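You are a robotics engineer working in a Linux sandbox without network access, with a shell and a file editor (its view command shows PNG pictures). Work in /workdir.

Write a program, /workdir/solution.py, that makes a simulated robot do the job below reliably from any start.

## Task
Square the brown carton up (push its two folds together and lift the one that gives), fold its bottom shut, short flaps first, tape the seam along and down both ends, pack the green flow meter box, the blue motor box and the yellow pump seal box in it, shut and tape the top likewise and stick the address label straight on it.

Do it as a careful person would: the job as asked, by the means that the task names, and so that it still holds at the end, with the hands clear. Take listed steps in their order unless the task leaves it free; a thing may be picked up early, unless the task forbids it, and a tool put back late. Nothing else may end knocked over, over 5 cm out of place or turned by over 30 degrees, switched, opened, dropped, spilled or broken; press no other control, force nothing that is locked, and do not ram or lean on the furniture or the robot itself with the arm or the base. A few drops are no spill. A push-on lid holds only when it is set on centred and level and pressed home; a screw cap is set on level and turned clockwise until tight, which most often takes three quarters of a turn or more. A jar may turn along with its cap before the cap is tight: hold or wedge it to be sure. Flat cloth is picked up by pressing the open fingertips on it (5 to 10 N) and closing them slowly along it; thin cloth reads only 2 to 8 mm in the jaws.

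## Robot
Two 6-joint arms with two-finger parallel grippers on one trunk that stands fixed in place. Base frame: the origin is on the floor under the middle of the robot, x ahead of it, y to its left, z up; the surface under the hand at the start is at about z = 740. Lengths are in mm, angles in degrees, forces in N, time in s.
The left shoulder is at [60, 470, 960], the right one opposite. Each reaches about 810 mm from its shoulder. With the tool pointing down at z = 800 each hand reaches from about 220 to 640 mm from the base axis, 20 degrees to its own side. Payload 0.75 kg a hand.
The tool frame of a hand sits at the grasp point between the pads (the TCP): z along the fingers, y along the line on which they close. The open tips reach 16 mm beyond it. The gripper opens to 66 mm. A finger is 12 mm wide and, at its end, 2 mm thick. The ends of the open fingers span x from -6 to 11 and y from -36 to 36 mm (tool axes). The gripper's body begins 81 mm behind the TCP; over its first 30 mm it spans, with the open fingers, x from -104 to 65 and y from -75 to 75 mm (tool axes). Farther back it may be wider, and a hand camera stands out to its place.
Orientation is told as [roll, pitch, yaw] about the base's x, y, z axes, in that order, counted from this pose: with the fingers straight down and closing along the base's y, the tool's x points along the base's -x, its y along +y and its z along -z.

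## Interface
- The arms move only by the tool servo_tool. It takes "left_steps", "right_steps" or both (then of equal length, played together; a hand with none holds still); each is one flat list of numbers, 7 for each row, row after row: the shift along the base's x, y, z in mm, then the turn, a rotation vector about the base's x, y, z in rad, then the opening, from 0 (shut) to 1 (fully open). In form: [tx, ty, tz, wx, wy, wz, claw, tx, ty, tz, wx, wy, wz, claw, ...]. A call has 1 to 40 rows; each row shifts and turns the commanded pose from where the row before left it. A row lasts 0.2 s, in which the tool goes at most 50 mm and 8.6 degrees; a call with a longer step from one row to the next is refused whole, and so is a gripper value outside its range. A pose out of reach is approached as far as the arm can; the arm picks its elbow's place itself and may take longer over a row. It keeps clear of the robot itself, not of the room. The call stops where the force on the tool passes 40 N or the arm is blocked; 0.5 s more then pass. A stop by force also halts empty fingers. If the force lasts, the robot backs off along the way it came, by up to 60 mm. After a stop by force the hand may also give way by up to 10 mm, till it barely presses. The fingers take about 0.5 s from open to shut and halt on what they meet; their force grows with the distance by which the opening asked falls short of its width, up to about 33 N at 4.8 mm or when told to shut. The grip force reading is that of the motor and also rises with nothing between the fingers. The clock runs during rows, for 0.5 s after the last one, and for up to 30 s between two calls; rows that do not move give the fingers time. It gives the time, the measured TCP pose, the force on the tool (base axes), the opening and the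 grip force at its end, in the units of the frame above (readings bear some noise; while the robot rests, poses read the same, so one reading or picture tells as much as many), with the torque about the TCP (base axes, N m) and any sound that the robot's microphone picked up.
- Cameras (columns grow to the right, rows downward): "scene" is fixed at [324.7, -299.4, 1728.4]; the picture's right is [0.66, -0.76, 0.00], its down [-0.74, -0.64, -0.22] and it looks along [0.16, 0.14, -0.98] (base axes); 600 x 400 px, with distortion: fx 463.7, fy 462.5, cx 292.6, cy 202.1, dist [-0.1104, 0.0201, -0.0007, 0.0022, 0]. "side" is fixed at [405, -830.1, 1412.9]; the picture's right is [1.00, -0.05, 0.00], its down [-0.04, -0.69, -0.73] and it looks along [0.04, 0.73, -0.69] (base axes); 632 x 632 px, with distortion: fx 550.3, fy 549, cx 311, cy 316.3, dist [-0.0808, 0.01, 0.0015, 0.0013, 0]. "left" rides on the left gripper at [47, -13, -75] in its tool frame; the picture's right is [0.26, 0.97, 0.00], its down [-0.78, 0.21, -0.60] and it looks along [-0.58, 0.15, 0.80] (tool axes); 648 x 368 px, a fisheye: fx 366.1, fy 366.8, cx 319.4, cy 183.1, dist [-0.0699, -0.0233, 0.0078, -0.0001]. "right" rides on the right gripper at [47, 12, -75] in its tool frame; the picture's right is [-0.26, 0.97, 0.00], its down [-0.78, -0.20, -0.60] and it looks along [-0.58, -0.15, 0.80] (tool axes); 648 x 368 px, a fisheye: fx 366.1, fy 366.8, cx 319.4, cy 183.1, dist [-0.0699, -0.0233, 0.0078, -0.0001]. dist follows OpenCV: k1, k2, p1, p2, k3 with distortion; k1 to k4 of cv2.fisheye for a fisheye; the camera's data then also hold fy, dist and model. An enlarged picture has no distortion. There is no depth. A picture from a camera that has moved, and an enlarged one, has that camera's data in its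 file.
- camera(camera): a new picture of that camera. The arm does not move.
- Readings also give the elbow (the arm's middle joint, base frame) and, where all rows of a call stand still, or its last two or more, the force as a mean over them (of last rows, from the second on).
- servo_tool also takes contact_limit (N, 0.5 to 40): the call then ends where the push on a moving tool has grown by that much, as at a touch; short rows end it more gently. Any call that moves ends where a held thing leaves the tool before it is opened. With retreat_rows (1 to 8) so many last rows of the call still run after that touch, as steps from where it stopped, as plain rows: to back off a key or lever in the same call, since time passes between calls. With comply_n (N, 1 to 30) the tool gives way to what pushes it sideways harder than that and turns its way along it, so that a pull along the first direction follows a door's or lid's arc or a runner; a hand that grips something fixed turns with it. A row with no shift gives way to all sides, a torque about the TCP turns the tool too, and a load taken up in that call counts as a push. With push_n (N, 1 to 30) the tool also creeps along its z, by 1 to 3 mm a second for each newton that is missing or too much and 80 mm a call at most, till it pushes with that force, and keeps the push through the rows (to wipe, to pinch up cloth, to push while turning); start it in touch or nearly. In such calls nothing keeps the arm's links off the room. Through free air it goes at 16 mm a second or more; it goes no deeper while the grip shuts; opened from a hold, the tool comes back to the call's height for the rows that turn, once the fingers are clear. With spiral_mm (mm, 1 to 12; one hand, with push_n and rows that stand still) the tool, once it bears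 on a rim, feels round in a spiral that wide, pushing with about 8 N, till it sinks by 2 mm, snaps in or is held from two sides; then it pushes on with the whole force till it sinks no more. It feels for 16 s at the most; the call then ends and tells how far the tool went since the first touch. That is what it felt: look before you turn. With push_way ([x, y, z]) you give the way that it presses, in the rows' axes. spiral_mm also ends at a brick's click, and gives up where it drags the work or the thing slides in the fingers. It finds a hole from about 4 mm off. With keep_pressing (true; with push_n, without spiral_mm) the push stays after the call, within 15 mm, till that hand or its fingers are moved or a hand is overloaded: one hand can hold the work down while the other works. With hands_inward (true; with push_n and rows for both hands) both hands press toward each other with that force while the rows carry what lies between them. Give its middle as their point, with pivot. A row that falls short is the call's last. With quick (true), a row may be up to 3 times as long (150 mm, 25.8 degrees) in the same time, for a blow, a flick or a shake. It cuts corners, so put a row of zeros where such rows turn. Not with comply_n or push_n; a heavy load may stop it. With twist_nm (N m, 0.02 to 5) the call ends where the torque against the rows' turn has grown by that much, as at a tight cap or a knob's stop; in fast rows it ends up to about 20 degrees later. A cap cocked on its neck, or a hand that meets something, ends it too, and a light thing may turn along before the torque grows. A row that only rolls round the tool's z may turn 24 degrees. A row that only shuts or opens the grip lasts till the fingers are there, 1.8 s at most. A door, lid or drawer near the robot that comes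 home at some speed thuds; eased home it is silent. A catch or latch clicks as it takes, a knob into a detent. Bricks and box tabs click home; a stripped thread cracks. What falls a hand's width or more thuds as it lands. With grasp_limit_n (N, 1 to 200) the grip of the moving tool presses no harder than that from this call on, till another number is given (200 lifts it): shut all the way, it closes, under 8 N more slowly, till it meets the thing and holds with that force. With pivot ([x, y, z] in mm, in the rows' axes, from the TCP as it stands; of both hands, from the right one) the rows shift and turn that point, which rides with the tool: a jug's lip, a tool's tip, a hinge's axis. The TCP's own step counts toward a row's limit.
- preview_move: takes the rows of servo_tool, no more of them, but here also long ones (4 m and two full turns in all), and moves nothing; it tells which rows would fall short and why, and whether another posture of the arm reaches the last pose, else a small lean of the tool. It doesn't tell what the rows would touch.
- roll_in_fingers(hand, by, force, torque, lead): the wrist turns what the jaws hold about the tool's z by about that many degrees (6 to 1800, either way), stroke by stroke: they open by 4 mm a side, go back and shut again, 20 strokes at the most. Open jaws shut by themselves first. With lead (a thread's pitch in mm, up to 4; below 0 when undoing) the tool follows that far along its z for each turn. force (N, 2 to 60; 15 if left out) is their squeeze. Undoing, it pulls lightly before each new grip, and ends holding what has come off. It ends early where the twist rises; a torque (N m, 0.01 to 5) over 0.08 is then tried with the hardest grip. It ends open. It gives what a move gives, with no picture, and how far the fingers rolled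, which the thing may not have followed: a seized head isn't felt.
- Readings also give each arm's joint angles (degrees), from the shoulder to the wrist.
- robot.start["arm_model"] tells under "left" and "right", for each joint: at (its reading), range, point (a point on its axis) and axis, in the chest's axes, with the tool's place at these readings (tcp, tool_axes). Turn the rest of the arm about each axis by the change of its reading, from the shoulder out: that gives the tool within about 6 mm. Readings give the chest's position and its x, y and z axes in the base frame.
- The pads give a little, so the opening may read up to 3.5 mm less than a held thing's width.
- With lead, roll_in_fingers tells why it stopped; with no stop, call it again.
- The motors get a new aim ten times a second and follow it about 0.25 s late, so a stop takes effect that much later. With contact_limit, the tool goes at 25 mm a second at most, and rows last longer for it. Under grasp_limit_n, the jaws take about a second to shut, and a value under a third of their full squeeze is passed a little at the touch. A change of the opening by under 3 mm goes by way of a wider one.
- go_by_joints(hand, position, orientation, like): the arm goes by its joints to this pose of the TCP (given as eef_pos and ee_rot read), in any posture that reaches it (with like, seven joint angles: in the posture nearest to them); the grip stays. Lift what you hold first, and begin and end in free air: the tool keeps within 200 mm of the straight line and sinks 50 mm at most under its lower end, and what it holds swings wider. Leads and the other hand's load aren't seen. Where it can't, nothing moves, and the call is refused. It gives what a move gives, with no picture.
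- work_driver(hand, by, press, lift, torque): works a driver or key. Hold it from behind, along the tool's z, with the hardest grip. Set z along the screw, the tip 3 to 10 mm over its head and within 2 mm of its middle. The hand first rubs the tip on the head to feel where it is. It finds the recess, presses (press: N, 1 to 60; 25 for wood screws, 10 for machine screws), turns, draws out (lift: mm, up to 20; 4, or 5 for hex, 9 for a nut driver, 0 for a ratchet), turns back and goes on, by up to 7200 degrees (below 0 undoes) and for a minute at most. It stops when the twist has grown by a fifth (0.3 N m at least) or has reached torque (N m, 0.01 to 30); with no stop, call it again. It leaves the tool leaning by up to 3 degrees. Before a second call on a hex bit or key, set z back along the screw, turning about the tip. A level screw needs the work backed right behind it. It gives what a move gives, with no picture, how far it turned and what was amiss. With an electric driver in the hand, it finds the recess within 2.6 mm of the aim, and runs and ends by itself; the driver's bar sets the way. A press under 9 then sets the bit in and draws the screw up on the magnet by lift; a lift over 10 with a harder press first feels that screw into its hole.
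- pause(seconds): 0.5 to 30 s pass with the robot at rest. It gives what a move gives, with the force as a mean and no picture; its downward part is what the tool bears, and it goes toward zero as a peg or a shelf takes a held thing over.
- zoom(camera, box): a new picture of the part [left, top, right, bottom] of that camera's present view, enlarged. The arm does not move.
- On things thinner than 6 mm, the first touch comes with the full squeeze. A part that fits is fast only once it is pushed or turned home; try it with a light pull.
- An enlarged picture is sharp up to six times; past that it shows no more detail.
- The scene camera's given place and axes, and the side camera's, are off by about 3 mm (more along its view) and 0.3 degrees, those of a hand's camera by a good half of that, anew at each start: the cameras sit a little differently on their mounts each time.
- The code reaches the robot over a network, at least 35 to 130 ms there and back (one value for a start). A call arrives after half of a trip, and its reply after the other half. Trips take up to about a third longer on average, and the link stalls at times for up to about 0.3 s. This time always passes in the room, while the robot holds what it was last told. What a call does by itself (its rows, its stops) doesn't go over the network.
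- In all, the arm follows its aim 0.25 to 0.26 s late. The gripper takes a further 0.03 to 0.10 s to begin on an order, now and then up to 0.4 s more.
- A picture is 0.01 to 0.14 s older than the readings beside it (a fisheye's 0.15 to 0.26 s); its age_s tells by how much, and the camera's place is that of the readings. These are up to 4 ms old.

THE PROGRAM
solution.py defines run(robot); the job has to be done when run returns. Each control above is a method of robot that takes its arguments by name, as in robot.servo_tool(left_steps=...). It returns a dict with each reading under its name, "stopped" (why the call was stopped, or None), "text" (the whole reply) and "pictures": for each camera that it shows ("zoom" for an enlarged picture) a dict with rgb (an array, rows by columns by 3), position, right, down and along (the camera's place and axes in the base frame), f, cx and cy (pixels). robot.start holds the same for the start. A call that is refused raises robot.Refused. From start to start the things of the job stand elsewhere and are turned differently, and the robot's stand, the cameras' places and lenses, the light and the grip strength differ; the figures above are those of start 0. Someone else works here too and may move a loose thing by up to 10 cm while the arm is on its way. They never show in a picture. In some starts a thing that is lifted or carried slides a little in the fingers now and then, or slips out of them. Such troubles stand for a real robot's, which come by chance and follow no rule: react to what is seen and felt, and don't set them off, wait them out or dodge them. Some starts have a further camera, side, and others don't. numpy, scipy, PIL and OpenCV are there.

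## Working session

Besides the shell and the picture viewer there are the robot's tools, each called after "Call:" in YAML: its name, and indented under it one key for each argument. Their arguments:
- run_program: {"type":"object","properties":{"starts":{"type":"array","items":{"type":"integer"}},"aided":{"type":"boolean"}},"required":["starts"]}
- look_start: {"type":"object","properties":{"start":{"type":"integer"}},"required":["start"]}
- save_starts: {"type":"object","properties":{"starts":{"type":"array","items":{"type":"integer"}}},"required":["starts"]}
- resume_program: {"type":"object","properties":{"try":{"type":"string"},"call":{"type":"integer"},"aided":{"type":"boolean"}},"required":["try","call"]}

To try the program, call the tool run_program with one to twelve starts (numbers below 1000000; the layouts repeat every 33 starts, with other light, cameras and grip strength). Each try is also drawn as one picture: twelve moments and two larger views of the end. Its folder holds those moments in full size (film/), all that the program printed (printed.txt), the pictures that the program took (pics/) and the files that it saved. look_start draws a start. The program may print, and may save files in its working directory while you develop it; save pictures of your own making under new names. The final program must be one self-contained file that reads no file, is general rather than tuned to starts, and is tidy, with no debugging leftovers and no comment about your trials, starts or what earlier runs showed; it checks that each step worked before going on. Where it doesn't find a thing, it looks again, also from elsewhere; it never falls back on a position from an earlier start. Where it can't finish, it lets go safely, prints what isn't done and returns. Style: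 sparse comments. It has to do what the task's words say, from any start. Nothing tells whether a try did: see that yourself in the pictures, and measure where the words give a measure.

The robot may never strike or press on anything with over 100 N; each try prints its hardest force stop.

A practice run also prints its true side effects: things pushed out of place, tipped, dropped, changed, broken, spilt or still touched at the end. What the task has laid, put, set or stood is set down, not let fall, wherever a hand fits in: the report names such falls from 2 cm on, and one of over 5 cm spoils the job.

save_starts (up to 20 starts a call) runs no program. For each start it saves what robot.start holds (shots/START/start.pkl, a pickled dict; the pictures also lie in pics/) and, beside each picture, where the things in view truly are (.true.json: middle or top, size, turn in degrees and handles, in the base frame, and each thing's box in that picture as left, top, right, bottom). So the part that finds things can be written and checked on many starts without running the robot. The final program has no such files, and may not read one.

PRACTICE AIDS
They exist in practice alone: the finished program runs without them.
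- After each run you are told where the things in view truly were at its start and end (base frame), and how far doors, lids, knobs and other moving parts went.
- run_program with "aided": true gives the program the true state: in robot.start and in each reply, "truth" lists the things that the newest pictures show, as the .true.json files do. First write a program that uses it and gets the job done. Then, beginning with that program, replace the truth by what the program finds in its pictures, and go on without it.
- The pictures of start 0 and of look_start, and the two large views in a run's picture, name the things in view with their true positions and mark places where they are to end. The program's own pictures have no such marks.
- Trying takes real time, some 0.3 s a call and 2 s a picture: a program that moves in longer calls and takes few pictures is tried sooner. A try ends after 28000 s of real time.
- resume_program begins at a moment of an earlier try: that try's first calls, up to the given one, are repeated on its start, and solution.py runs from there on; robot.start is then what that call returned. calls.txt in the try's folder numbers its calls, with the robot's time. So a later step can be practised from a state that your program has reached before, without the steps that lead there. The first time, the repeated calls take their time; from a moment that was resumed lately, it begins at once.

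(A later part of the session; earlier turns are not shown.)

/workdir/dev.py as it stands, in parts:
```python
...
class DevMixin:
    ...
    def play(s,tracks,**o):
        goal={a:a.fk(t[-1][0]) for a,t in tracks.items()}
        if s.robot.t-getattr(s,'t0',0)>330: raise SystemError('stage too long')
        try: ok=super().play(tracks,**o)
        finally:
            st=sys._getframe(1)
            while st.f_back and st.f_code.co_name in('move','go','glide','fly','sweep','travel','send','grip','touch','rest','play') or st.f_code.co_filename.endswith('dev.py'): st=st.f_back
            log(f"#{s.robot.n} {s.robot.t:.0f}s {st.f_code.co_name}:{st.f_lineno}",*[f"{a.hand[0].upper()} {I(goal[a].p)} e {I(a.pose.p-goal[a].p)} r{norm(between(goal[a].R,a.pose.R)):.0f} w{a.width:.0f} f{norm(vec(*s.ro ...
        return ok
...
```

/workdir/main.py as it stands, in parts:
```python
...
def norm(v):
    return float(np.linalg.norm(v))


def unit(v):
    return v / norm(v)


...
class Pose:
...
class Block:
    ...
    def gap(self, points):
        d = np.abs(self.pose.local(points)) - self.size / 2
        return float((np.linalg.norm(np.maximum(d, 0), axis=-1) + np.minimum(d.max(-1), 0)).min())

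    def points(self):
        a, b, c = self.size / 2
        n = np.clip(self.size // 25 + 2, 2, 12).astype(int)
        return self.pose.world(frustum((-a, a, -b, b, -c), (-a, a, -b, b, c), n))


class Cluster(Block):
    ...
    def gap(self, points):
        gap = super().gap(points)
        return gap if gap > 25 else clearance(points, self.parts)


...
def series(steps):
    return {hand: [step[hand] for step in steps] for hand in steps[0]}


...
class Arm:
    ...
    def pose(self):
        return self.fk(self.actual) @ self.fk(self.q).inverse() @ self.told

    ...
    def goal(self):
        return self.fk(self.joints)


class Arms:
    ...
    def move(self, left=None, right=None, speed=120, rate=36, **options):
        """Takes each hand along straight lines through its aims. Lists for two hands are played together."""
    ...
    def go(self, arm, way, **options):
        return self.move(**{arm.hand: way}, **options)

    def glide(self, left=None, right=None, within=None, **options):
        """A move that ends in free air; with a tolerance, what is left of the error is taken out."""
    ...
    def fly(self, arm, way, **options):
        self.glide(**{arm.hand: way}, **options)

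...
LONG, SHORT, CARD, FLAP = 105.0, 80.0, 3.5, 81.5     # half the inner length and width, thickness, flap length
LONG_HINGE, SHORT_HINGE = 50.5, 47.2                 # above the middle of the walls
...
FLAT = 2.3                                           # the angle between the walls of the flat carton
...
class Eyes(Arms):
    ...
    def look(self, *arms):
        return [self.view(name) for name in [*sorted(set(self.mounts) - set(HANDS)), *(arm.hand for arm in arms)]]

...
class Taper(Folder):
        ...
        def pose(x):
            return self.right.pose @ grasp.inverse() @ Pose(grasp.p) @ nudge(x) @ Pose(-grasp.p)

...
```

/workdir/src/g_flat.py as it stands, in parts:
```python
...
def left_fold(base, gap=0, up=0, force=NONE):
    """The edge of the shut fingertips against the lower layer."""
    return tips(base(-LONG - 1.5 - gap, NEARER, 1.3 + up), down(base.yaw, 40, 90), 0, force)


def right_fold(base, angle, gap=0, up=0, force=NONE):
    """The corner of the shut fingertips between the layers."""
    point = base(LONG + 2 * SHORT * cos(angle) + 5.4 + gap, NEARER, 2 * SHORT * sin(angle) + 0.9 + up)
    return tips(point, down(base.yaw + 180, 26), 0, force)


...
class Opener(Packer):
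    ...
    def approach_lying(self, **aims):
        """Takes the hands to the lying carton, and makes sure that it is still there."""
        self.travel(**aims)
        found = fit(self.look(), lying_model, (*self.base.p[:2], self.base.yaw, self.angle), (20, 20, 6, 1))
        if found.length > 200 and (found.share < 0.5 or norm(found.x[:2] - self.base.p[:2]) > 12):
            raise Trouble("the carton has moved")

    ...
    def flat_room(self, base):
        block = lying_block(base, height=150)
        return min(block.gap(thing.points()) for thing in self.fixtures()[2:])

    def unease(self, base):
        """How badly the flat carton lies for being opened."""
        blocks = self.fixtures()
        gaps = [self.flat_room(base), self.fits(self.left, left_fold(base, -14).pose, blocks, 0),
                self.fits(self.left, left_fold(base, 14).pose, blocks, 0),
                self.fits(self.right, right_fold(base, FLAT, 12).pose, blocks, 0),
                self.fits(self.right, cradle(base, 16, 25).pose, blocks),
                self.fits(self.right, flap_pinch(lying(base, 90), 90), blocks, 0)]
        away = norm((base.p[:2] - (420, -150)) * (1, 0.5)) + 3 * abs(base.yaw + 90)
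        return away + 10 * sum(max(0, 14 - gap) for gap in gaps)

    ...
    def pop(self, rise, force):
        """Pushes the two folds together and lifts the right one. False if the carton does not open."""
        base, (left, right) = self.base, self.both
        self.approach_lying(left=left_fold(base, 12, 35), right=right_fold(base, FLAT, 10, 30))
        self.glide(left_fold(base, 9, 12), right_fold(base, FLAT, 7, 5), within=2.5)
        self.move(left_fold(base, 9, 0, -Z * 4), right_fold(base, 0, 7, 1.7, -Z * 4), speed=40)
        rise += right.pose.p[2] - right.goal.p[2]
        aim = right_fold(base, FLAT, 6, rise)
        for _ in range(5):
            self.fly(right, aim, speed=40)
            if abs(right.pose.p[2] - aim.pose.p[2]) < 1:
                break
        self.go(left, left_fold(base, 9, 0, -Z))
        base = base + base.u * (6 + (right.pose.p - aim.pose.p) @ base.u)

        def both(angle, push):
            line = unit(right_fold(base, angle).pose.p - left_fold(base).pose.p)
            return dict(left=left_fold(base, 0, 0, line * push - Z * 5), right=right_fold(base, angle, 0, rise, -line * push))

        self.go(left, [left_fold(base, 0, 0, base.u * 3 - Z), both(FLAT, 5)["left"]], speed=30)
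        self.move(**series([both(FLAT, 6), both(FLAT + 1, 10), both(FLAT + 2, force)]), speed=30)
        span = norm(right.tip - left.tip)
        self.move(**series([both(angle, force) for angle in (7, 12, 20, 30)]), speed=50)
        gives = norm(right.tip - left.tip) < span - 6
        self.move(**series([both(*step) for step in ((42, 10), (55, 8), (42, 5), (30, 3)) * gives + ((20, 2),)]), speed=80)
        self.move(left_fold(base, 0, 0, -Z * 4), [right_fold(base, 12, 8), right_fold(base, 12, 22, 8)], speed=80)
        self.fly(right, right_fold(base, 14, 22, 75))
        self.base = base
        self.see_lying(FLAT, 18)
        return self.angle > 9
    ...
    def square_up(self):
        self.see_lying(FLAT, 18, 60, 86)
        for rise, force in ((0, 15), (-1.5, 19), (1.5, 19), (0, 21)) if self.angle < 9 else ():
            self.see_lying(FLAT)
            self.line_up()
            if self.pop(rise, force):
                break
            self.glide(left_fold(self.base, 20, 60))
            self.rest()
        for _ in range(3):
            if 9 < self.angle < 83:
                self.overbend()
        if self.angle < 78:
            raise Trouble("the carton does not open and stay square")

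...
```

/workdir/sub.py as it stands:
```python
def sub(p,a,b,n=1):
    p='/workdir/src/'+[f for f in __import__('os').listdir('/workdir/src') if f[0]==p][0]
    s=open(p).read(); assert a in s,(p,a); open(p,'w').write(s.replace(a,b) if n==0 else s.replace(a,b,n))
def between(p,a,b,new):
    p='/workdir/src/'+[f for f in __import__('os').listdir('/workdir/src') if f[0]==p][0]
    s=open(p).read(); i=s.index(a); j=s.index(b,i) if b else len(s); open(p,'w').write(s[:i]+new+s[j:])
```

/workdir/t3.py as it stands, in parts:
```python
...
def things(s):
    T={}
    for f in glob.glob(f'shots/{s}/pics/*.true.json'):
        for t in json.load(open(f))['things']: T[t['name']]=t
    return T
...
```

```bash
cd /workdir; sed -n '12,200p' runs/083_start118/log.txt | cut -c1-175 | awk '{ if ($3 ~ /^(pick|put|release|carry):/ && $3 !~ /1107|1122/) next; print }'; cat runs/083_start118/printed.txt | tail -5; sed -n 1,200p src/f_boxes.py
```

```text
  lying 389 -269 -79 2 | c 398 -352 746 y-79 t0
  lying 389 -268 -79 2 | c 398 -352 746 y-79 t0
#60 73s pick:1107 L 304 -19 778 e 0 0 -0 r0 w48 f5 | c 398 -352 746 y-79 t0 lw=2 
#64 80s put:1122 L 436 155 778 e -2 1 -0 r0 w48 f5 F 0 0 -2 | c 398 -352 746 y-79 t0 lw=2 
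#78 98s pick:1107 R 433 -13 776 e 1 3 3 r0 w47 f12 | c 398 -352 746 y-79 t0 lw=2 
#84 105s put:1122 R 293 128 776 e -1 -2 3 r0 w47 f9 F 0 0 -2 | C 383 -273 742 y-79 lw=2 
#98 125s pick:1107 R 535 -89 766 e 3 2 5 r1 w0 f6 | c 398 -352 746 y-79 t0 lw=2 
#112 144s pick:1107 R 618 -131 765 e -0 1 -1 r0 w50 f2 | c 398 -352 746 y-79 t0 lw=2 
#118 152s put:1122 R 423 15 765 e 1 -2 0 r1 w50 f8 F 0 0 -2 | c 398 -352 746 y-79 t0 lw=2 
#124 166s pull:1016 L 446 31 827 e -4 0 1 r0 w0 f16 | c 398 -352 746 y-79 t0 lw=2 
#127 172s pull:1020 L 318 590 1044 e 1 -1 -1 r0 w0 f8 | c 398 -352 746 y-79 t0 
#130 178s pull:1016 L 446 31 827 e -1 -1 1 r1 w0 f5 | c 398 -352 746 y-79 t0 lw=2 
#133 184s pull:1020 L 318 590 1044 e 2 1 -3 r1 w0 f8 | c 398 -352 746 y-79 t0 
#136 191s pull:1016 L 446 31 827 e -3 0 5 r1 w0 f4 | c 398 -352 746 y-79 t0 lw=2 
#139 196s pull:1020 L 318 590 1044 e 2 2 -3 r0 w0 f7 | c 398 -352 746 y-79 t0 
#142 202s pull:1016 L 446 31 827 e -3 -4 1 r0 w0 f5 | c 398 -352 746 y-79 t0 lw=2 
#145 208s pull:1020 L 318 590 1044 e 4 2 -0 r0 w0 f9 | c 398 -352 746 y-79 t0 
#148 214s pull:1016 L 446 31 827 e -4 -2 -1 r0 w0 f5 | c 398 -352 746 y-79 t0 lw=2 
#151 220s pull:1020 L 318 590 1044 e 3 2 0 r0 w0 f9 | c 398 -352 746 y-79 t0 
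#154 226s pull:1016 L 446 31 827 e -2 -1 -0 r0 w0 f5 | c 398 -352 746 y-79 t0 lw=2 
#157 232s pull:1020 L 318 590 1044 e -0 2 1 r0 w0 f8 | c 398 -352 746 y-79 t0 
#160 238s pull:1016 L 446 31 827 e 0 -2 0 r0 w0 f4 | c 398 -352 746 y-79 t0 lw=2 
#163 244s pull:1020 L 318 590 1044 e -0 1 0 r0 w0 f8 | c 398 -352 746 y-79 t0 
#166 250s pull:1016 L 446 31 827 e 1 -1 0 r0 w0 f4 | c 398 -352 746 y-79 t0 lw=2 
#169 252s slide:996 L 446 31 802 e -1 1 0 r0 w0 f4 | c 398 -352 746 y-79 t0 lw=2 
#170 253s slide:997 L 446 31 787 e -1 0 -1 r1 w0 f10 F 0 0 -5 | c 398 -352 746 y-79 t0 lw=2 
#171 255s slide:1000 L 386 31 787 e -1 1 -1 r1 w0 f14 F -2 0 -5 | c 398 -352 746 y-79 t0 lw=2 
#172 256s slide:1001 L 386 31 787 e 1 1 1 r1 w0 f4 F 0 0 -4 | c 398 -352 746 y-79 t0 lw=2 
#173 257s slide:1002 L 386 31 837 e 3 2 -2 r1 w0 f5 | c 398 -352 746 y-79 t0 lw=2 
#174 262s pull:1020 L 318 590 1044 e -4 -0 2 r1 w0 f8 | c 398 -352 746 y-79 t0 
TROUBLE Trouble('the boxes stay in the way') square_up:1439 line_up:1367 clear_space:1175
  lying 389 -269 -79 2 | c 398 -352 746 y-79 t0
  lying 389 -269 -79 2 | c 398 -352 746 y-79 t0
#191 277s pick:1107 L 385 28 766 e 2 -2 5 r1 w50 f15 | c 398 -352 746 y-79 t0 lw=2 
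#197 289s put:1122 L 553 193 766 e -1 -0 5 r0 w50 f12 F 0 0 -2 | c 398 -352 746 y-79 t0 
#203 300s approach_lying:1273 R 403 -348 806 e -3 -1 1 r1 w66 f5 | c 398 -352 746 y-79 t0 lw=2 
#206 302s slide:996 R 403 -348 781 e -1 1 -0 r1 w66 f4 | c 398 -352 746 y-79 t0 lw=2 
#207 303s slide:997 R 403 -348 766 e -0 0 1 r1 w66 f17 F 0 0 -7 | c 398 -352 746 y-79 t0 lw=2 
#208 307s slide:1000 R 432 -245 766 e 3 -1 0 r0 w66 f15 F 1 3 -7 | c 432 -248 746 y-67 t0 lw=2 
#209 308s slide:1001 R 432 -245 766 e 2 -0 0 r1 w66 f7 F 0 0 -6 | c 432 -248 746 y-67 t0 lw=2 
#210 309s slide:1002 R 432 -245 816 e 4 -2 1 r1 w66 f6 | c 431 -249 746 y-67 t0 lw=2 
#211 312s line_up:1372 R 318 -590 1044 e -3 4 -1 r1 w66 f7 | c 431 -249 746 y-67 t0 
  lying 405 -171 -67 2 | c 431 -249 746 y-67 t0
#216 321s approach_lying:1273 L 373 -96 805 e -4 -3 3 r0 w0 f17 | R 483 -360 806 e 2 -2 2 r1 w0 f8 | c 431 -249 746 y-67 t0 lw=2 
#219 322s slide:996 L 373 -96 780 e 5 2 -0 r0 w0 f5 | R 483 -360 781 e -2 -2 -2 r0 w0 f3 | c 431 -249 746 y-67 t0 lw=2 
#220 323s slide:996 L 373 -96 780 e -2 -1 -1 r0 w0 f5 | R 483 -360 781 e 2 1 1 r0 w0 f4 | c 431 -249 746 y-67 t0 lw=2 
#221 324s slide:997 L 373 -96 765 e -0 -1 2 r1 w0 f18 F 0 0 -7 | R 483 -360 766 e -3 0 0 r0 w0 f14 F 0 0 -7 | c 430 -249 746 y-68 t0 lw=2 
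#222 326s slide:1000 L 404 -86 765 e 4 2 3 r1 w0 f10 F 3 1 -7 | R 453 -367 766 e -5 3 1 r1 w0 f10 F -3 -1 -7 | c 429 -248 746 y-81 t0 lw=2 
#223 326s slide:1001 L 404 -86 765 e 3 2 3 r0 w0 f6 F 0 0 -6 | R 453 -367 766 e -2 3 2 r1 w0 f5 F 0 0 -6 | c 428 -248 746 y-81 t0 lw=2 
#224 328s slide:1002 L 404 -86 815 e -1 0 -1 r1 w0 f5 | R 453 -367 816 e -1 2 -0 r1 w0 f5 | c 428 -248 746 y-81 t0 lw=2 
#225 334s line_up:1372 L 318 590 1044 e 3 -3 2 r1 w0 f7 | R 318 -590 1044 e -2 -6 2 r1 w0 f4 | c 428 -248 746 y-81 t0 
  lying 421 -165 -80 2 | c 428 -248 746 y-81 t0
#230 341s approach_lying:1273 L 375 -42 789 e -5 -1 3 r1 w0 f12 | R 444 -452 792 e 3 2 -3 r1 w0 f8 | c 428 -248 746 y-81 t0 lw=2 
#233 342s pop:1381 L 375 -45 766 e 6 4 1 r1 w0 f11 | R 444 -449 767 e -2 1 1 r0 w0 f5 | c 428 -248 746 y-81 t0 lw=2 
#234 343s pop:1381 L 375 -45 766 e -1 -2 0 r0 w0 f5 | R 444 -449 767 e 3 0 2 r0 w0 f8 | c 428 -248 746 y-81 t0 lw=2 
#235 344s pop:1381 R 444 -449 767 e -2 1 -1 r0 w0 f3 | c 428 -248 746 y-81 t0 lw=2 
#236 344s pop:1382 L 375 -45 754 e -3 2 0 r1 w0 f11 F 0 0 -4 | R 444 -450 757 e -0 -0 -1 r0 w0 f8 F 0 0 -4 | c 428 -248 746 y-81 t0 lw=2 
#237 345s pop:1386 R 443 -448 761 e 2 -1 2 r0 w0 f7 | c 428 -248 746 y-81 t0 lw=2 
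#238 346s pop:1386 R 443 -448 761 e -1 0 0 r0 w0 f8 | c 428 -248 746 y-81 t0 lw=2 
#239 347s pop:1389 L 375 -45 754 e 1 2 2 r0 w0 f3 F 0 0 -1 | c 428 -248 746 y-81 t0 lw=2 
#240 349s pop:1396 L 378 -59 754 e -0 3 0 r0 w0 f13 F 1 -5 -5 | c 429 -250 746 y-81 t0 lw=2 
#241 350s pop:1397 L 378 -59 754 e 1 2 1 r1 w0 f21 F 2 -15 -4 | R 443 -447 766 e -3 6 2 r1 w0 f20 F -2 15 -1 | c 430 -250 751 y-81 t0 lw=5 
#242 353s pop:1399 L 378 -59 754 e 0 0 2 r1 w0 f17 F 2 -14 -2 | R 440 -426 834 e -2 7 5 r2 w0 f17 F -2 14 -3 | c 428 -240 786 y-81 t0 lw=32 
#243 356s pop:1401 L 378 -59 754 e 0 2 0 r0 w0 f9 F 0 -2 -5 | R 442 -438 809 e -2 5 -1 r1 w0 f8 F -0 2 -0 | c 430 -246 771 y-81 t0 lw=20 
#244 357s pop:1402 L 378 -59 754 e 0 2 0 r0 w0 f9 F 0 0 -4 | R 446 -466 797 e -0 -1 0 r0 w0 f6 | c 430 -248 765 y-81 t0 lw=15 
#245 359s pop:1403 R 446 -465 869 e 1 -0 -0 r0 w0 f6 | c 430 -248 765 y-81 t0 lw=15 
  lying 422 -168 -80 16 | c 430 -248 765 y-81 t0 lw=15
#248 362s approach_lying:1273 R 440 -410 846 e -3 -0 -2 r0 w66 f11 | c 430 -248 765 y-81 t0 lw=15 
#251 363s overbend:1417 L 377 -57 754 e 0 1 0 r0 w0 f13 F 0 -2 -5 | c 430 -248 765 y-81 t0 lw=15 
#252 364s overbend:1418 R 440 -410 804 e -2 2 1 r0 w66 f3 | c 430 -248 765 y-81 t0 lw=15 
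#253 365s overbend:1419 R 437 -397 796 e -1 -2 -1 r0 w66 f5 F -0 2 -2 | c 430 -248 764 y-81 t0 lw=15 
#254 367s overbend:1421 R 432 -366 856 e 2 -2 1 r1 w66 f7 F -1 3 -2 | c 428 -230 795 y-80 t0 lw=40 
#255 369s overbend:1421 R 424 -324 892 e -1 -1 -2 r0 w66 f6 F -1 3 -5 | c 424 -210 814 y-81 t0 lw=60 
#256 370s overbend:1421 R 418 -289 908 e -2 -2 -3 r1 w66 f5 F -1 3 -7 | c 420 -194 822 y-81 t0 lw=74 
#257 371s overbend:1421 R 412 -257 913 e -2 -2 -3 r1 w66 f9 F -1 3 -9 | c 418 -176 824 y-81 t1 lw=87 
#258 374s overbend:1424 L 356 61 914 e 1 4 -3 r1 w0 f11 | c 416 -175 824 y-81 t0 lw=87 
#259 375s overbend:1426 R 407 -228 911 e -3 4 -4 r1 w66 f9 F -1 4 -12 | c 414 -156 822 y-81 t0 lw=101 
#260 377s overbend:1426 R 401 -193 898 e -7 6 -7 r1 w66 f7 F -1 4 -12 | c 409 -134 816 y-81 t1 lw=117 
#261 378s overbend:1426 R 397 -167 880 e -10 2 -11 r2 w66 f10 F -1 4 -12 | c 407 -125 804 y-84 t2 fb=2 lt=4 lw=133 
#262 379s overbend:1426 R 394 -155 865 e -4 -4 -1 r1 w66 f23 F -1 4 -12 | c 408 -121 800 y-83 t1 bt=-6 lt=11 lw=135 
GAVE UP square
262s the boxes stay in the way ['line_up:1367', 'clear_space:1175']
GAVE UP square

# ---------------------------------------------------------------- the small boxes

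SLOTS = {"green": (48, 41), "blue": (-34, 41), "yellow": (38, -41)}     # in the carton, along and across its seam
FLOOR = 4 - SHORT_HINGE
SHARED = Block(Pose((300, 20, TABLE)), (190, 420, 200))                 # where both hands reach
Carry = namedtuple("Carry", "arm grasp place opening")


def grasps(size):
    """Tool poses, in a box's own frame, that hold it by two sides near its top."""
    for yaw, (along, across) in zip((0, 90, 180, 270), (size[:2], size[1::-1]) * 2):
        for pitch, back in itertools.product((6, 14, 22, 30, 38, 46), np.arange(0, along / 2 - 15, 13)):
            if across < JAW - 10:
                yield tips(vec(-back * cos(yaw), -back * sin(yaw), size[2] / 2 - 17), down(yaw, pitch)).pose


def pitch_of(grasp):
    return float(np.degrees(np.arccos(-grasp.w[2])))


def girth(box, grasp):
    return float(np.abs(grasp.v) @ box.size)


class Packer(Eyes):
    @property
    def upright(self):
        return self.carton.p[2] < TABLE + 2 * LONG_HINGE

    def masked(self, views):
        """The views, with what the standing carton covers left out."""
        quads = [] if self.carton is None else self.carton.world(carton(0, self.flaps, [None if self.upright else 0] * 4))
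        for view, quad in itertools.product(views, quads):
            if np.cross(quad[3] - quad[0], quad[1] - quad[0]) @ (view.pose.p - quad[0]) > 0 or quad[2, 2] < TABLE + 3:
                view.hide(quad)
        return views

    def see_box(self, colour, views):
        near = self.things.pop(colour, None)
        where = near.pose.p if near else vec(420, 100, TABLE)

        def finder(some):
            return find_box(self.masked(some), colour, near)

        try:
            near = finder(views) or self.search(finder, where, "the %s box" % colour)
        finally:
            self.things.update({colour: near} if near else {})
        return near

    def options(self, arm, colour, box=None, blocks=None):
        """The grasps that the hand has room for, each with its merit."""
        box, blocks = box or self.things[colour], blocks or self.obstacles(colour)
        if "label" in self.things and self.things["label"].gap(box.points() + Z * 30) < -3:
            return []
        found = [(min(self.fits(arm, box.pose @ grasp + Z * up, blocks) for up in (0, 35)), grasp)
                 for grasp in grasps(box.size)]
        return [(min(gap, 12) - abs(pitch_of(grasp) - 20) / 8 - norm(grasp(0, 0, TIP)[:2]) / 12, grasp)
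                for gap, grasp in found if gap > self.leeway[colour]]

    def gettable(self, colour, box, *without):
        """Whether the left hand gets at the box there once the carton stands."""
        blocks = self.obstacles(colour, *without) + [self.work_block()]
        return any(merit > 2 for merit, _ in self.options(self.left, colour, box, blocks))

    def pressing(self, arm, points, width, name):
        """Aims that keep the fingertips on a thing as they go through these points, as far as the hand gets."""
        best = []
        for tilt, swing in ((8, 0), (16, 0), (24, 0), (32, 0), (32, 25), (42, 30), (42, -30), (42, 0), (52, 35), (52, -35)):
            aims = []
            for point in points:
                aim = tips(point, down(heading(point - arm.shoulder) + swing * arm.side, tilt), width)
                if min(self.fits(arm, aim.pose + Z * up, self.obstacles(name), width) for up in (0, 40)) < 5:
                    break
                aims.append(aim)
            best = max(best, aims, key=len)
        return best

    def slide(self, ways, force):
        """Presses the fingertips on a thing and takes it along their ways."""
        def aims(i, up=0, press=0):
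            return {hand: Aim(way[i].pose + Z * up, way[i].width, -Z * press) for hand, way in ways.items()}

        self.glide(**aims(0, 15), within=3)
        self.move(**series([aims(0), aims(0, 0, force)]), speed=60)
        pulls = {hand: [Aim(b.pose, b.width, force * (0.4 * shift / max(norm(shift), 3) - Z))
                        for a, b in zip(way, way[1:]) for shift in [b.pose.p - a.pose.p]] for hand, way in ways.items()}
        self.move(**pulls, speed=60, rate=20)
        self.move(**aims(-1, 0, force * 0.8))
        self.glide(**series([aims(-1, 3), aims(-1, 50)]))

    def pull(self, colour):
        """Slides a box that no hand can grip to where one can. False if there is no such way."""
        box, blocks = self.things[colour], self.obstacles(colour)
        need = min(8, clearance(box.points(), blocks) - 1)
        for length, way in itertools.product((60, 90, 120, 40), (180, 160, 200, 140, 220, 120, 240, 90, 270)):
            path = [Block(box.pose + turn(Z, way) @ X * d, box.size) for d in np.linspace(0, length, 5)]
            if min(clearance(b.points(), blocks) for b in path) < need or path[-1].pose.p[0] < EDGE + 50:
                continue
            if all(any(self.options(arm, colour, b) for arm in self.both) for b in path[-2:]):
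                for arm in self.both:
                    aims = self.pressing(arm, [b.pose(0, 0, b.size[2] / 2 + 3) for b in path], 0, colour)
                    if len(aims) == len(path):
                        self.send(arm, Aim(aims[0].pose + Z * 40, 0))
                        if norm(self.see_box(colour, self.look()).pose.p - box.pose.p) < 8:
                            self.slide({arm.hand: aims}, 5)
                            self.things[colour] = path[-1]
                        self.rest(arm)
                        return True
        return False

    def plan_parking(self, colour, zones, for_right=False):
        """A move that takes the box out of the zones; the next one to be packed, to where the right hand gets at it."""
        box, blocks = self.things[colour], self.obstacles(colour)
        ways = sorted(((score, arm, grasp) for arm in self.both for score, grasp in self.options(arm, colour)),
                      key=lambda way: -way[0])
        handy = [grasp for grasp in grasps(box.size) if 20 < pitch_of(grasp) < 32 and norm(grasp(0, 0, TIP)[:2]) < 1]
        later = blocks + [self.work_block()]
        first = for_right or self.carton is None and colour == next(iter(SLOTS))
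        spots = []
        for x, y in itertools.product(np.arange(EDGE + 30, 590, 18), np.arange(-100, 335, 18)):
            for twist in (0, -20, 20):
                place = level(x, y, box.pose.p[2], heading(vec(x, y, 0) - self.right.shoulder) + twist)
                points = Block(place, box.size).points()
                gap = clearance(points, blocks[2:])
                if gap > 14:
                    cost = norm(place.p - box.pose.p) + abs(twist) + 4000 * (clearance(points, zones) < 0)
                    cost += 0 if for_right else 40 * max(0, 28 - gap)
                    if first:
                        cost += 3 * max(0, EDGE + 66 - x)
                        room = max(self.fits(self.right, place @ grasp, later) for grasp in handy)
                        cost += 1000 if room < 12 else 8 * max(0, 25 - room)
                    spots.append((cost + 500 * (not first and SHARED.gap(points) < 0), place))
        for cost, spot in sorted(spots, key=lambda s: s[0]):
            if for_right and cost >= 1000:
                break
            for (_, arm, grasp), twist in itertools.product(ways, (0, 180, 90, 270) if box.size[0] < JAW else (0, 180)):
                place = spot @ level(0, 0, 0, twist)
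                if min(self.fits(arm, place @ grasp + Z * up, blocks) for up in (0, 50)) > 8:
                    parked = Block(place, box.size)
                    if (for_right or self.gettable(colour, parked) if cost < 4000
                            else arm is self.right and self.options(self.left, colour, parked)):
                        return Carry(arm, grasp, place, JAW)
                    break
        return None

    def free_slot(self, colour):
        """The box's own place in the carton, or the freest one if another box has come to lie there."""
        others = [self.things[c] for c in BOXES if c != colour and self.packed(c)]

        def room(slot):
            there = Block(self.carton @ Pose((*slot, FLOOR + 20)), self.things[colour].size)
            return min([0] + [other.gap(there.points()) + 6 for other in others])

        u, v = SLOTS[colour]
        return max([(u * a * k, v * b) for k in (1, 1.25) for a in (1, -1) for b in (1, -1)], key=room)

    def plan_packing(self, colour):
        box, (u, v) = self.things[colour], self.free_slot(colour)
        blocks = self.obstacles(colour, "carton")[2:] + panels(self.carton, self.flaps)
        best = (-1e3, None)
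        for score, grasp in self.options(self.right, colour):
            opening, facing = girth(box, grasp) + 9, heading(grasp.w * np.sign(u))
            for du, dv, roll, lean in itertools.product((-6, 0, 6), (-5, 0, 5), (14, 20), (22, 26, 30)):
                dip = (pitch_of(grasp) - lean) * np.sign(u)
                if abs(dip) > 13:
                    continue
                R = turn(X, roll * np.sign(v)) @ turn(Y, dip) @ turn(Z, -facing)
                place = self.carton @ Pose((u + du, v + dv, FLOOR + np.abs(R[2]) @ box.size / 2), R)
                gap = min(self.fits(self.right, place @ grasp + Z * up, blocks, opening) for up in (0, 30))
                gap = min(gap, clearance(Block(place, box.size).points(), blocks), 9)
                merit = gap + score / 3 - abs(dip) / 6 + dv * np.sign(v) / 4
                if gap > -4 and merit > best[0]:
                    best = (merit, Carry(self.right, grasp, place, opening))
        return best[1]

    def pick(self, colour, arm, grasp):
        """Takes the box up. False if it was not where it had been seen, or did not come."""
        box = self.things[colour]
        pose = box.pose @ grasp
        back = -unit(pose.w * (1, 1, 0)) * (40 + 1.5 * pitch_of(grasp))
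        hovers = [pose + Z * up + back * k for up in (65, 100, 150) for k in (1, 0.5, 0)]
        hover = max(hovers, key=lambda p: min(self.fits(arm, p, self.obstacles()), 18))
        self.send(arm, Aim(hover, JAW))
        views = self.look(arm)
        now = self.see_box(colour, views)
        close, found = fit_box(views[-1:], colour, [(*now.pose.p[:2], now.pose.yaw)], now.size)
        if found.share > 0.7 and found.length > 90:
            now = self.things[colour] = close
        if (now.size != box.size).any() or norm(now.pose.p - box.pose.p) > 14 or abs(wrap(now.pose.yaw - box.pose.yaw)) > 10:
            return False
        pose = now.pose @ grasp
        self.fly(arm, [Aim(Pose((*pose.p[:2], hover.p[2]), pose.R)), Aim(pose + Z * 30)], within=2.5)
        self.go(arm, Aim(pose), speed=70)
        if abs(self.grip(arm, 0) + 1.5 - girth(box, grasp)) > 5:
            self.grip(arm, JAW)
            self.fly(arm, Aim(pose + Z * 60))
            return False
        self.origin = self.things.pop(colour).pose
```

View /workdir/runs/083_start118/film.png

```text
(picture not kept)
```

```bash
cd /workdir; cat > ed4.py <<'E'
from sub import *
between('g','''        self.approach_lying(left=left_fold(base, 12, 35), right''','''        span = norm(right.tip - left.tip)''','''        self.approach_lying(left=left_fold(base, 12, 35), right=right_fold(base, FLAT, 10, 30))
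        self.glide(left_fold(base, 9, 12), right_fold(base, FLAT, 7, 5), within=2.5)
        self.move(left_fold(base, 9, 0, -Z * 5), right_fold(base, 0, 7, 1.7, -Z * 4), speed=40)
        rise += right.pose.p[2] - right.goal.p[2]
        aim = right_fold(base, FLAT, 5, rise)
        for _ in range(5):
            self.fly(right, aim, speed=40)
            if abs(right.pose.p[2] - aim.pose.p[2]) < 1:
                break
        base = base - base.u * 9

        def both(angle, push):
            line = unit(right_fold(base, angle).pose.p - left_fold(base).pose.p)
            return dict(left=left_fold(base, 0, 0, line * push - Z * 5), right=right_fold(base, angle, 0, rise, -line * push))

        self.go(right, [both(FLAT, 0)["right"], both(FLAT, 3)["right"]], speed=30)
        self.move(**series([both(FLAT, 5), both(FLAT, 8), both(FLAT + 1, 11), both(FLAT + 2, force)]), speed=30)
''')
sub('g','((0, 15), (-1.5, 19), (1.5, 19), (0, 21))','((-1.5, 15), (-3.5, 19), (0, 19), (-2.5, 21))')
sub('g','''        gaps = [self.flat_room(base), self.fits''','''        leaning = Block(base @ Pose((-LONG - 35, 0, 60)), (70, 2 * (LONG_HINGE + FLAP), 120))
        gaps = [self.flat_room(base), leaning.gap(self.things["label"].points()) / 2 + 14,
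                self.fits''')
sub('f','''self.look()).pose.p - box.pose.p) < 8:''','''self.look()).pose.p - box.pose.p) < 15:''')
E
./py ed4.py; ./mk; grep -n "def unease" -A14 src/g_flat.py; grep -n "def pop" -A36 src/g_flat.py; cat sub.py; sed -i 's/>330: raise/>450: raise/' dev.py; cat src/j_label.py
```

```text
73:    def unease(self, base):
74-        """How badly the flat carton lies for being opened."""
75-        blocks = self.fixtures()
76-        leaning = Block(base @ Pose((-LONG - 35, 0, 60)), (70, 2 * (LONG_HINGE + FLAP), 120))
77-        gaps = [self.flat_room(base), leaning.gap(self.things["label"].points()) / 2 + 14,
78-                self.fits(self.left, left_fold(base, -14).pose, blocks, 0),
79-                self.fits(self.left, left_fold(base, 14).pose, blocks, 0),
80-                self.fits(self.right, right_fold(base, FLAT, 12).pose, blocks, 0),
81-                self.fits(self.right, cradle(base, 16, 25).pose, blocks),
82-                self.fits(self.right, flap_pinch(lying(base, 90), 90), blocks, 0)]
83-        away = norm((base.p[:2] - (420, -150)) * (1, 0.5)) + 3 * abs(base.yaw + 90)
84-        return away + 10 * sum(max(0, 14 - gap) for gap in gaps)
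85-
86-    def work_block(self, work=None):
87-        return Block((work or self.work) @ Pose((0, 0, 92)), (2 * LONG + 15, 2 * SHORT + 90, 184))
167:    def pop(self, rise, force):
168-        """Pushes the two folds together and lifts the right one. False if the carton does not open."""
169-        base, (left, right) = self.base, self.both
170-        self.approach_lying(left=left_fold(base, 12, 35), right=right_fold(base, FLAT, 10, 30))
171-        self.glide(left_fold(base, 9, 12), right_fold(base, FLAT, 7, 5), within=2.5)
172-        self.move(left_fold(base, 9, 0, -Z * 5), right_fold(base, 0, 7, 1.7, -Z * 4), speed=40)
173-        rise += right.pose.p[2] - right.goal.p[2]
174-        aim = right_fold(base, FLAT, 5, rise)
175-        for _ in range(5):
176-            self.fly(right, aim, speed=40)
177-            if abs(right.pose.p[2] - aim.pose.p[2]) < 1:
178-                break
179-        base = base - base.u * 9
180-
181-        def both(angle, push):
182-            line = unit(right_fold(base, angle).pose.p - left_fold(base).pose.p)
183-            return dict(left=left_fold(base, 0, 0, line * push - Z * 5), right=right_fold(base, angle, 0, rise, -line * push))
184-
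185-        self.go(right, [both(FLAT, 0)["right"], both(FLAT, 3)["right"]], speed=30)
186-        self.move(**series([both(FLAT, 5), both(FLAT, 8), both(FLAT + 1, 11), both(FLAT + 2, force)]), speed=30)
187-        span = norm(right.tip - left.tip)
188-        self.move(**series([both(angle, force) for angle in (7, 12, 20, 30)]), speed=50)
189-        gives = norm(right.tip - left.tip) < span - 6
190-        self.move(**series([both(*step) for step in ((42, 10), (55, 8), (42, 5), (30, 3)) * gives + ((20, 2),)]), speed=80)
191-        self.move(left_fold(base, 0, 0, -Z * 4), [right_fold(base, 12, 8), right_fold(base, 12, 22, 8)], speed=80)
192-        self.fly(right, right_fold(base, 14, 22, 75))
193-        self.base = base
194-        self.see_lying(FLAT, 18)
195-        return self.angle > 9
196-
197-    def overbend(self):
198-        """Leans the walls over as far as they go and holds them there, so that they spring back to square."""
199-        base, angle = self.base, self.angle
200-        steps = [a for a in (40, 60, 75, 88) if a > angle + 8]
201-        if angle < 70 and norm(self.left.tip - left_fold(base).pose(0, 0, TIP)) > 20:
202-            self.send(self.left, left_fold(base, 12, 35))
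203-            self.fly(self.left, left_fold(base, 6, 8), within=3)
def sub(p,a,b,n=1):
    p='/workdir/src/'+[f for f in __import__('os').listdir('/workdir/src') if f[0]==p][0]
    s=open(p).read(); assert a in s,(p,a); open(p,'w').write(s.replace(a,b) if n==0 else s.replace(a,b,n))
def between(p,a,b,new):
    p='/workdir/src/'+[f for f in __import__('os').listdir('/workdir/src') if f[0]==p][0]
    s=open(p).read(); i=s.index(a); j=s.index(b,i) if b else len(s); open(p,'w').write(s[:i]+new+s[j:])

# ---------------------------------------------------------------- the label

LABEL_PLACE = Pose((3, 30, TOP))
PINCH = Pose((15 - LABEL[0] / 2, 0, 0))     # where the fingertips hold the label


def label_pinch(place, hold, out=0, up=0, width=None, tilt=22):
    """Fingers above and below the label's near end; hold gives their turn from its length and which is on top."""
    way = turn(Z, hold[0]) @ place.u
    return tips(place(*PINCH.p) + Z * up - way * out, axes(way * cos(tilt) - Z * sin(tilt), Z * hold[1]), width)


def dab(place, u, v, up=0, force=0, width=0):
    R = down(place.yaw + 90, 22) if width else down(place.yaw + 116, 36)
    return tips(place(u, v, 3 + up), R, width, -Z * force)


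class Labeller(Taper):
    def lay_label(self, pose):
        self.label = pose
        self.things["label"] = Block(pose - Z * 10, (LABEL[0] + 10, LABEL[1] + 10, 26))
        self.things["feeder"] = Block(pose @ Pose((33, 0, -37.5)), (120, 122, 75))

    def find_label(self):
        self.lay_label(self.search(lambda views: find_label(self.masked(views)), self.label.p, "the label"))

    def label_hold(self):
        """The way to pinch the label that leaves the hand most room, at the feeder and over the carton."""
        def room(hold):
            taking = [label_pinch(self.label, hold, *at) for at in ((0, 0), (45, 4), (85, 25), (85, 110))]
            laying = [label_pinch(self.carton @ LABEL_PLACE, hold, 0, up, tilt=30) for up in (8, 90)]
            return min(14, *(self.fits(self.left, aim.pose, self.obstacles("label", "feeder", *also), 26)
                             for aims, also in ((taking, []), (laying, ["carton"])) for aim in aims))

        return max(itertools.product((0, -12, 12, -24, 24, -36, -48, -60, -72), (1, -1)), key=room)

    def take_label(self):
        left = self.left
        self.find_label()
        label, hold = self.label, self.label_hold()
        self.send(left, label_pinch(label, hold, 45, 4, 26))
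        self.fly(left, label_pinch(label, hold, 30, 4), within=2)
        self.go(left, label_pinch(label, hold), speed=40)
        self.grip(left, 0)
        del self.things["label"]
        self.held[left] = "label", hold
        self.go(left, [label_pinch(label, hold, 20, 6), label_pinch(label, hold, 85, 25)], speed=40)
        self.fly(left, label_pinch(label, hold, 85, 110))

    def label_in_hand(self, hold):
        """How the label is shifted and turned about the pinch, or None if it has stayed on the feeder."""
        pinch = level(*self.left.tip, heading(self.left.pose.w)) @ Pose(NONE, turn(Y, 30) @ turn(Z, -hold[0]))

        def model(x):
            pose = pinch @ level(x[0], x[1], 0, x[2]) @ Pose(NONE, spin(vec(x[3], x[4], 0))) @ PINCH.inverse()
            return [(pose.world(cuboid((*LABEL, 0))[:1]), "white")]

        views = self.look()
        for yaws, some in itertools.product(([0], [-30, -15, 15, 30]), each_and_all(views)):
            found = best_fit(some, model, [(0, 0, yaw, 0, 9) for yaw in yaws], (6, 8, 10, 3, 4))
            if found.share > 0.65 and found.length > 140:
                return level(*found.x[:2], 0, found.x[2] * (abs(found.x[2]) > 6))
        return None if find_label(self.masked(views)) else Pose(NONE)

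    def lay_on(self, place, hold, shift):
        """Lowers the label's free end on the carton; the right hand pins it while the left lets go."""
        left, right = self.both
        held = place @ PINCH @ shift.inverse() @ PINCH.inverse()

        def pinch(*at):
            return label_pinch(held, hold, *at, tilt=30)

        self.approach(right=dab(place, 30, -60, 70))
        self.fly(left, pinch(-12, 55), within=2)
        self.go(left, [pinch(-10, 42), pinch(-3, 22), pinch(0, 8)], speed=35)
        self.fly(right, [dab(place, 25, 0, 50), dab(place, 25, 0, 20)], within=3)
        self.go(right, [dab(place, 25, 0), dab(place, 25, 0, 0, 5)], speed=40)
        self.go(left, pinch(0, 11, 10))
        self.release(left, 10)
        self.go(left, pinch(30, 14), speed=30)
        self.fly(left, pinch(70, 50))
        self.fly(right, dab(place, 25, 0, 30))

    def stuck_label(self):
        """The label's pose on the carton, or None."""
        guesses = [(*self.carton(0, v, TOP), self.carton.yaw + yaw) for v in (30, 0) for yaw in (0, -25, 25)]
        for views in each_and_all(self.look()):
            found = best_fit(views, label_model, guesses, (15, 15, 0.5, 10))
            if found.share > 0.6 and found.length > 200:
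                return level(*found.x)
        return None

    def smooth(self, place):
        for width, v in ((22, 0), (22, 26), (JAW, 26), (JAW, 0), (JAW, -26), (22, -26)):
            self.fly(self.right, dab(place, 0, v, 18, 0, width))
            self.go(self.right, [dab(place, 0, v, 0, 0, width), dab(place, 0, v, 0, 6, width)], speed=40)
            self.fly(self.right, dab(place, 0, v, 18, 0, width))
        self.fly(self.right, dab(place, 0, 0, 80, 0, 22))

    def stick_label(self):
        left = self.left
        for _ in range(4):
            if left not in self.held:
                self.settle()
                label = "label" not in self.things and self.stuck_label()
                if label:
                    self.send(self.right, dab(label, 0, 0, 60, 0, 22))
                    self.smooth(label)
                    self.rest()
                    return
                self.take_label()
            hold = self.held[left][1]
            self.send(left, label_pinch(self.carton @ LABEL_PLACE, hold, 0, 90, tilt=30))
            self.see_carton()
            shift = self.label_in_hand(hold)
            if shift:
                self.lay_on(self.carton @ LABEL_PLACE, hold, shift)
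            else:
                self.release(left, 26)
        raise Trouble("the label does not get on the carton")
```

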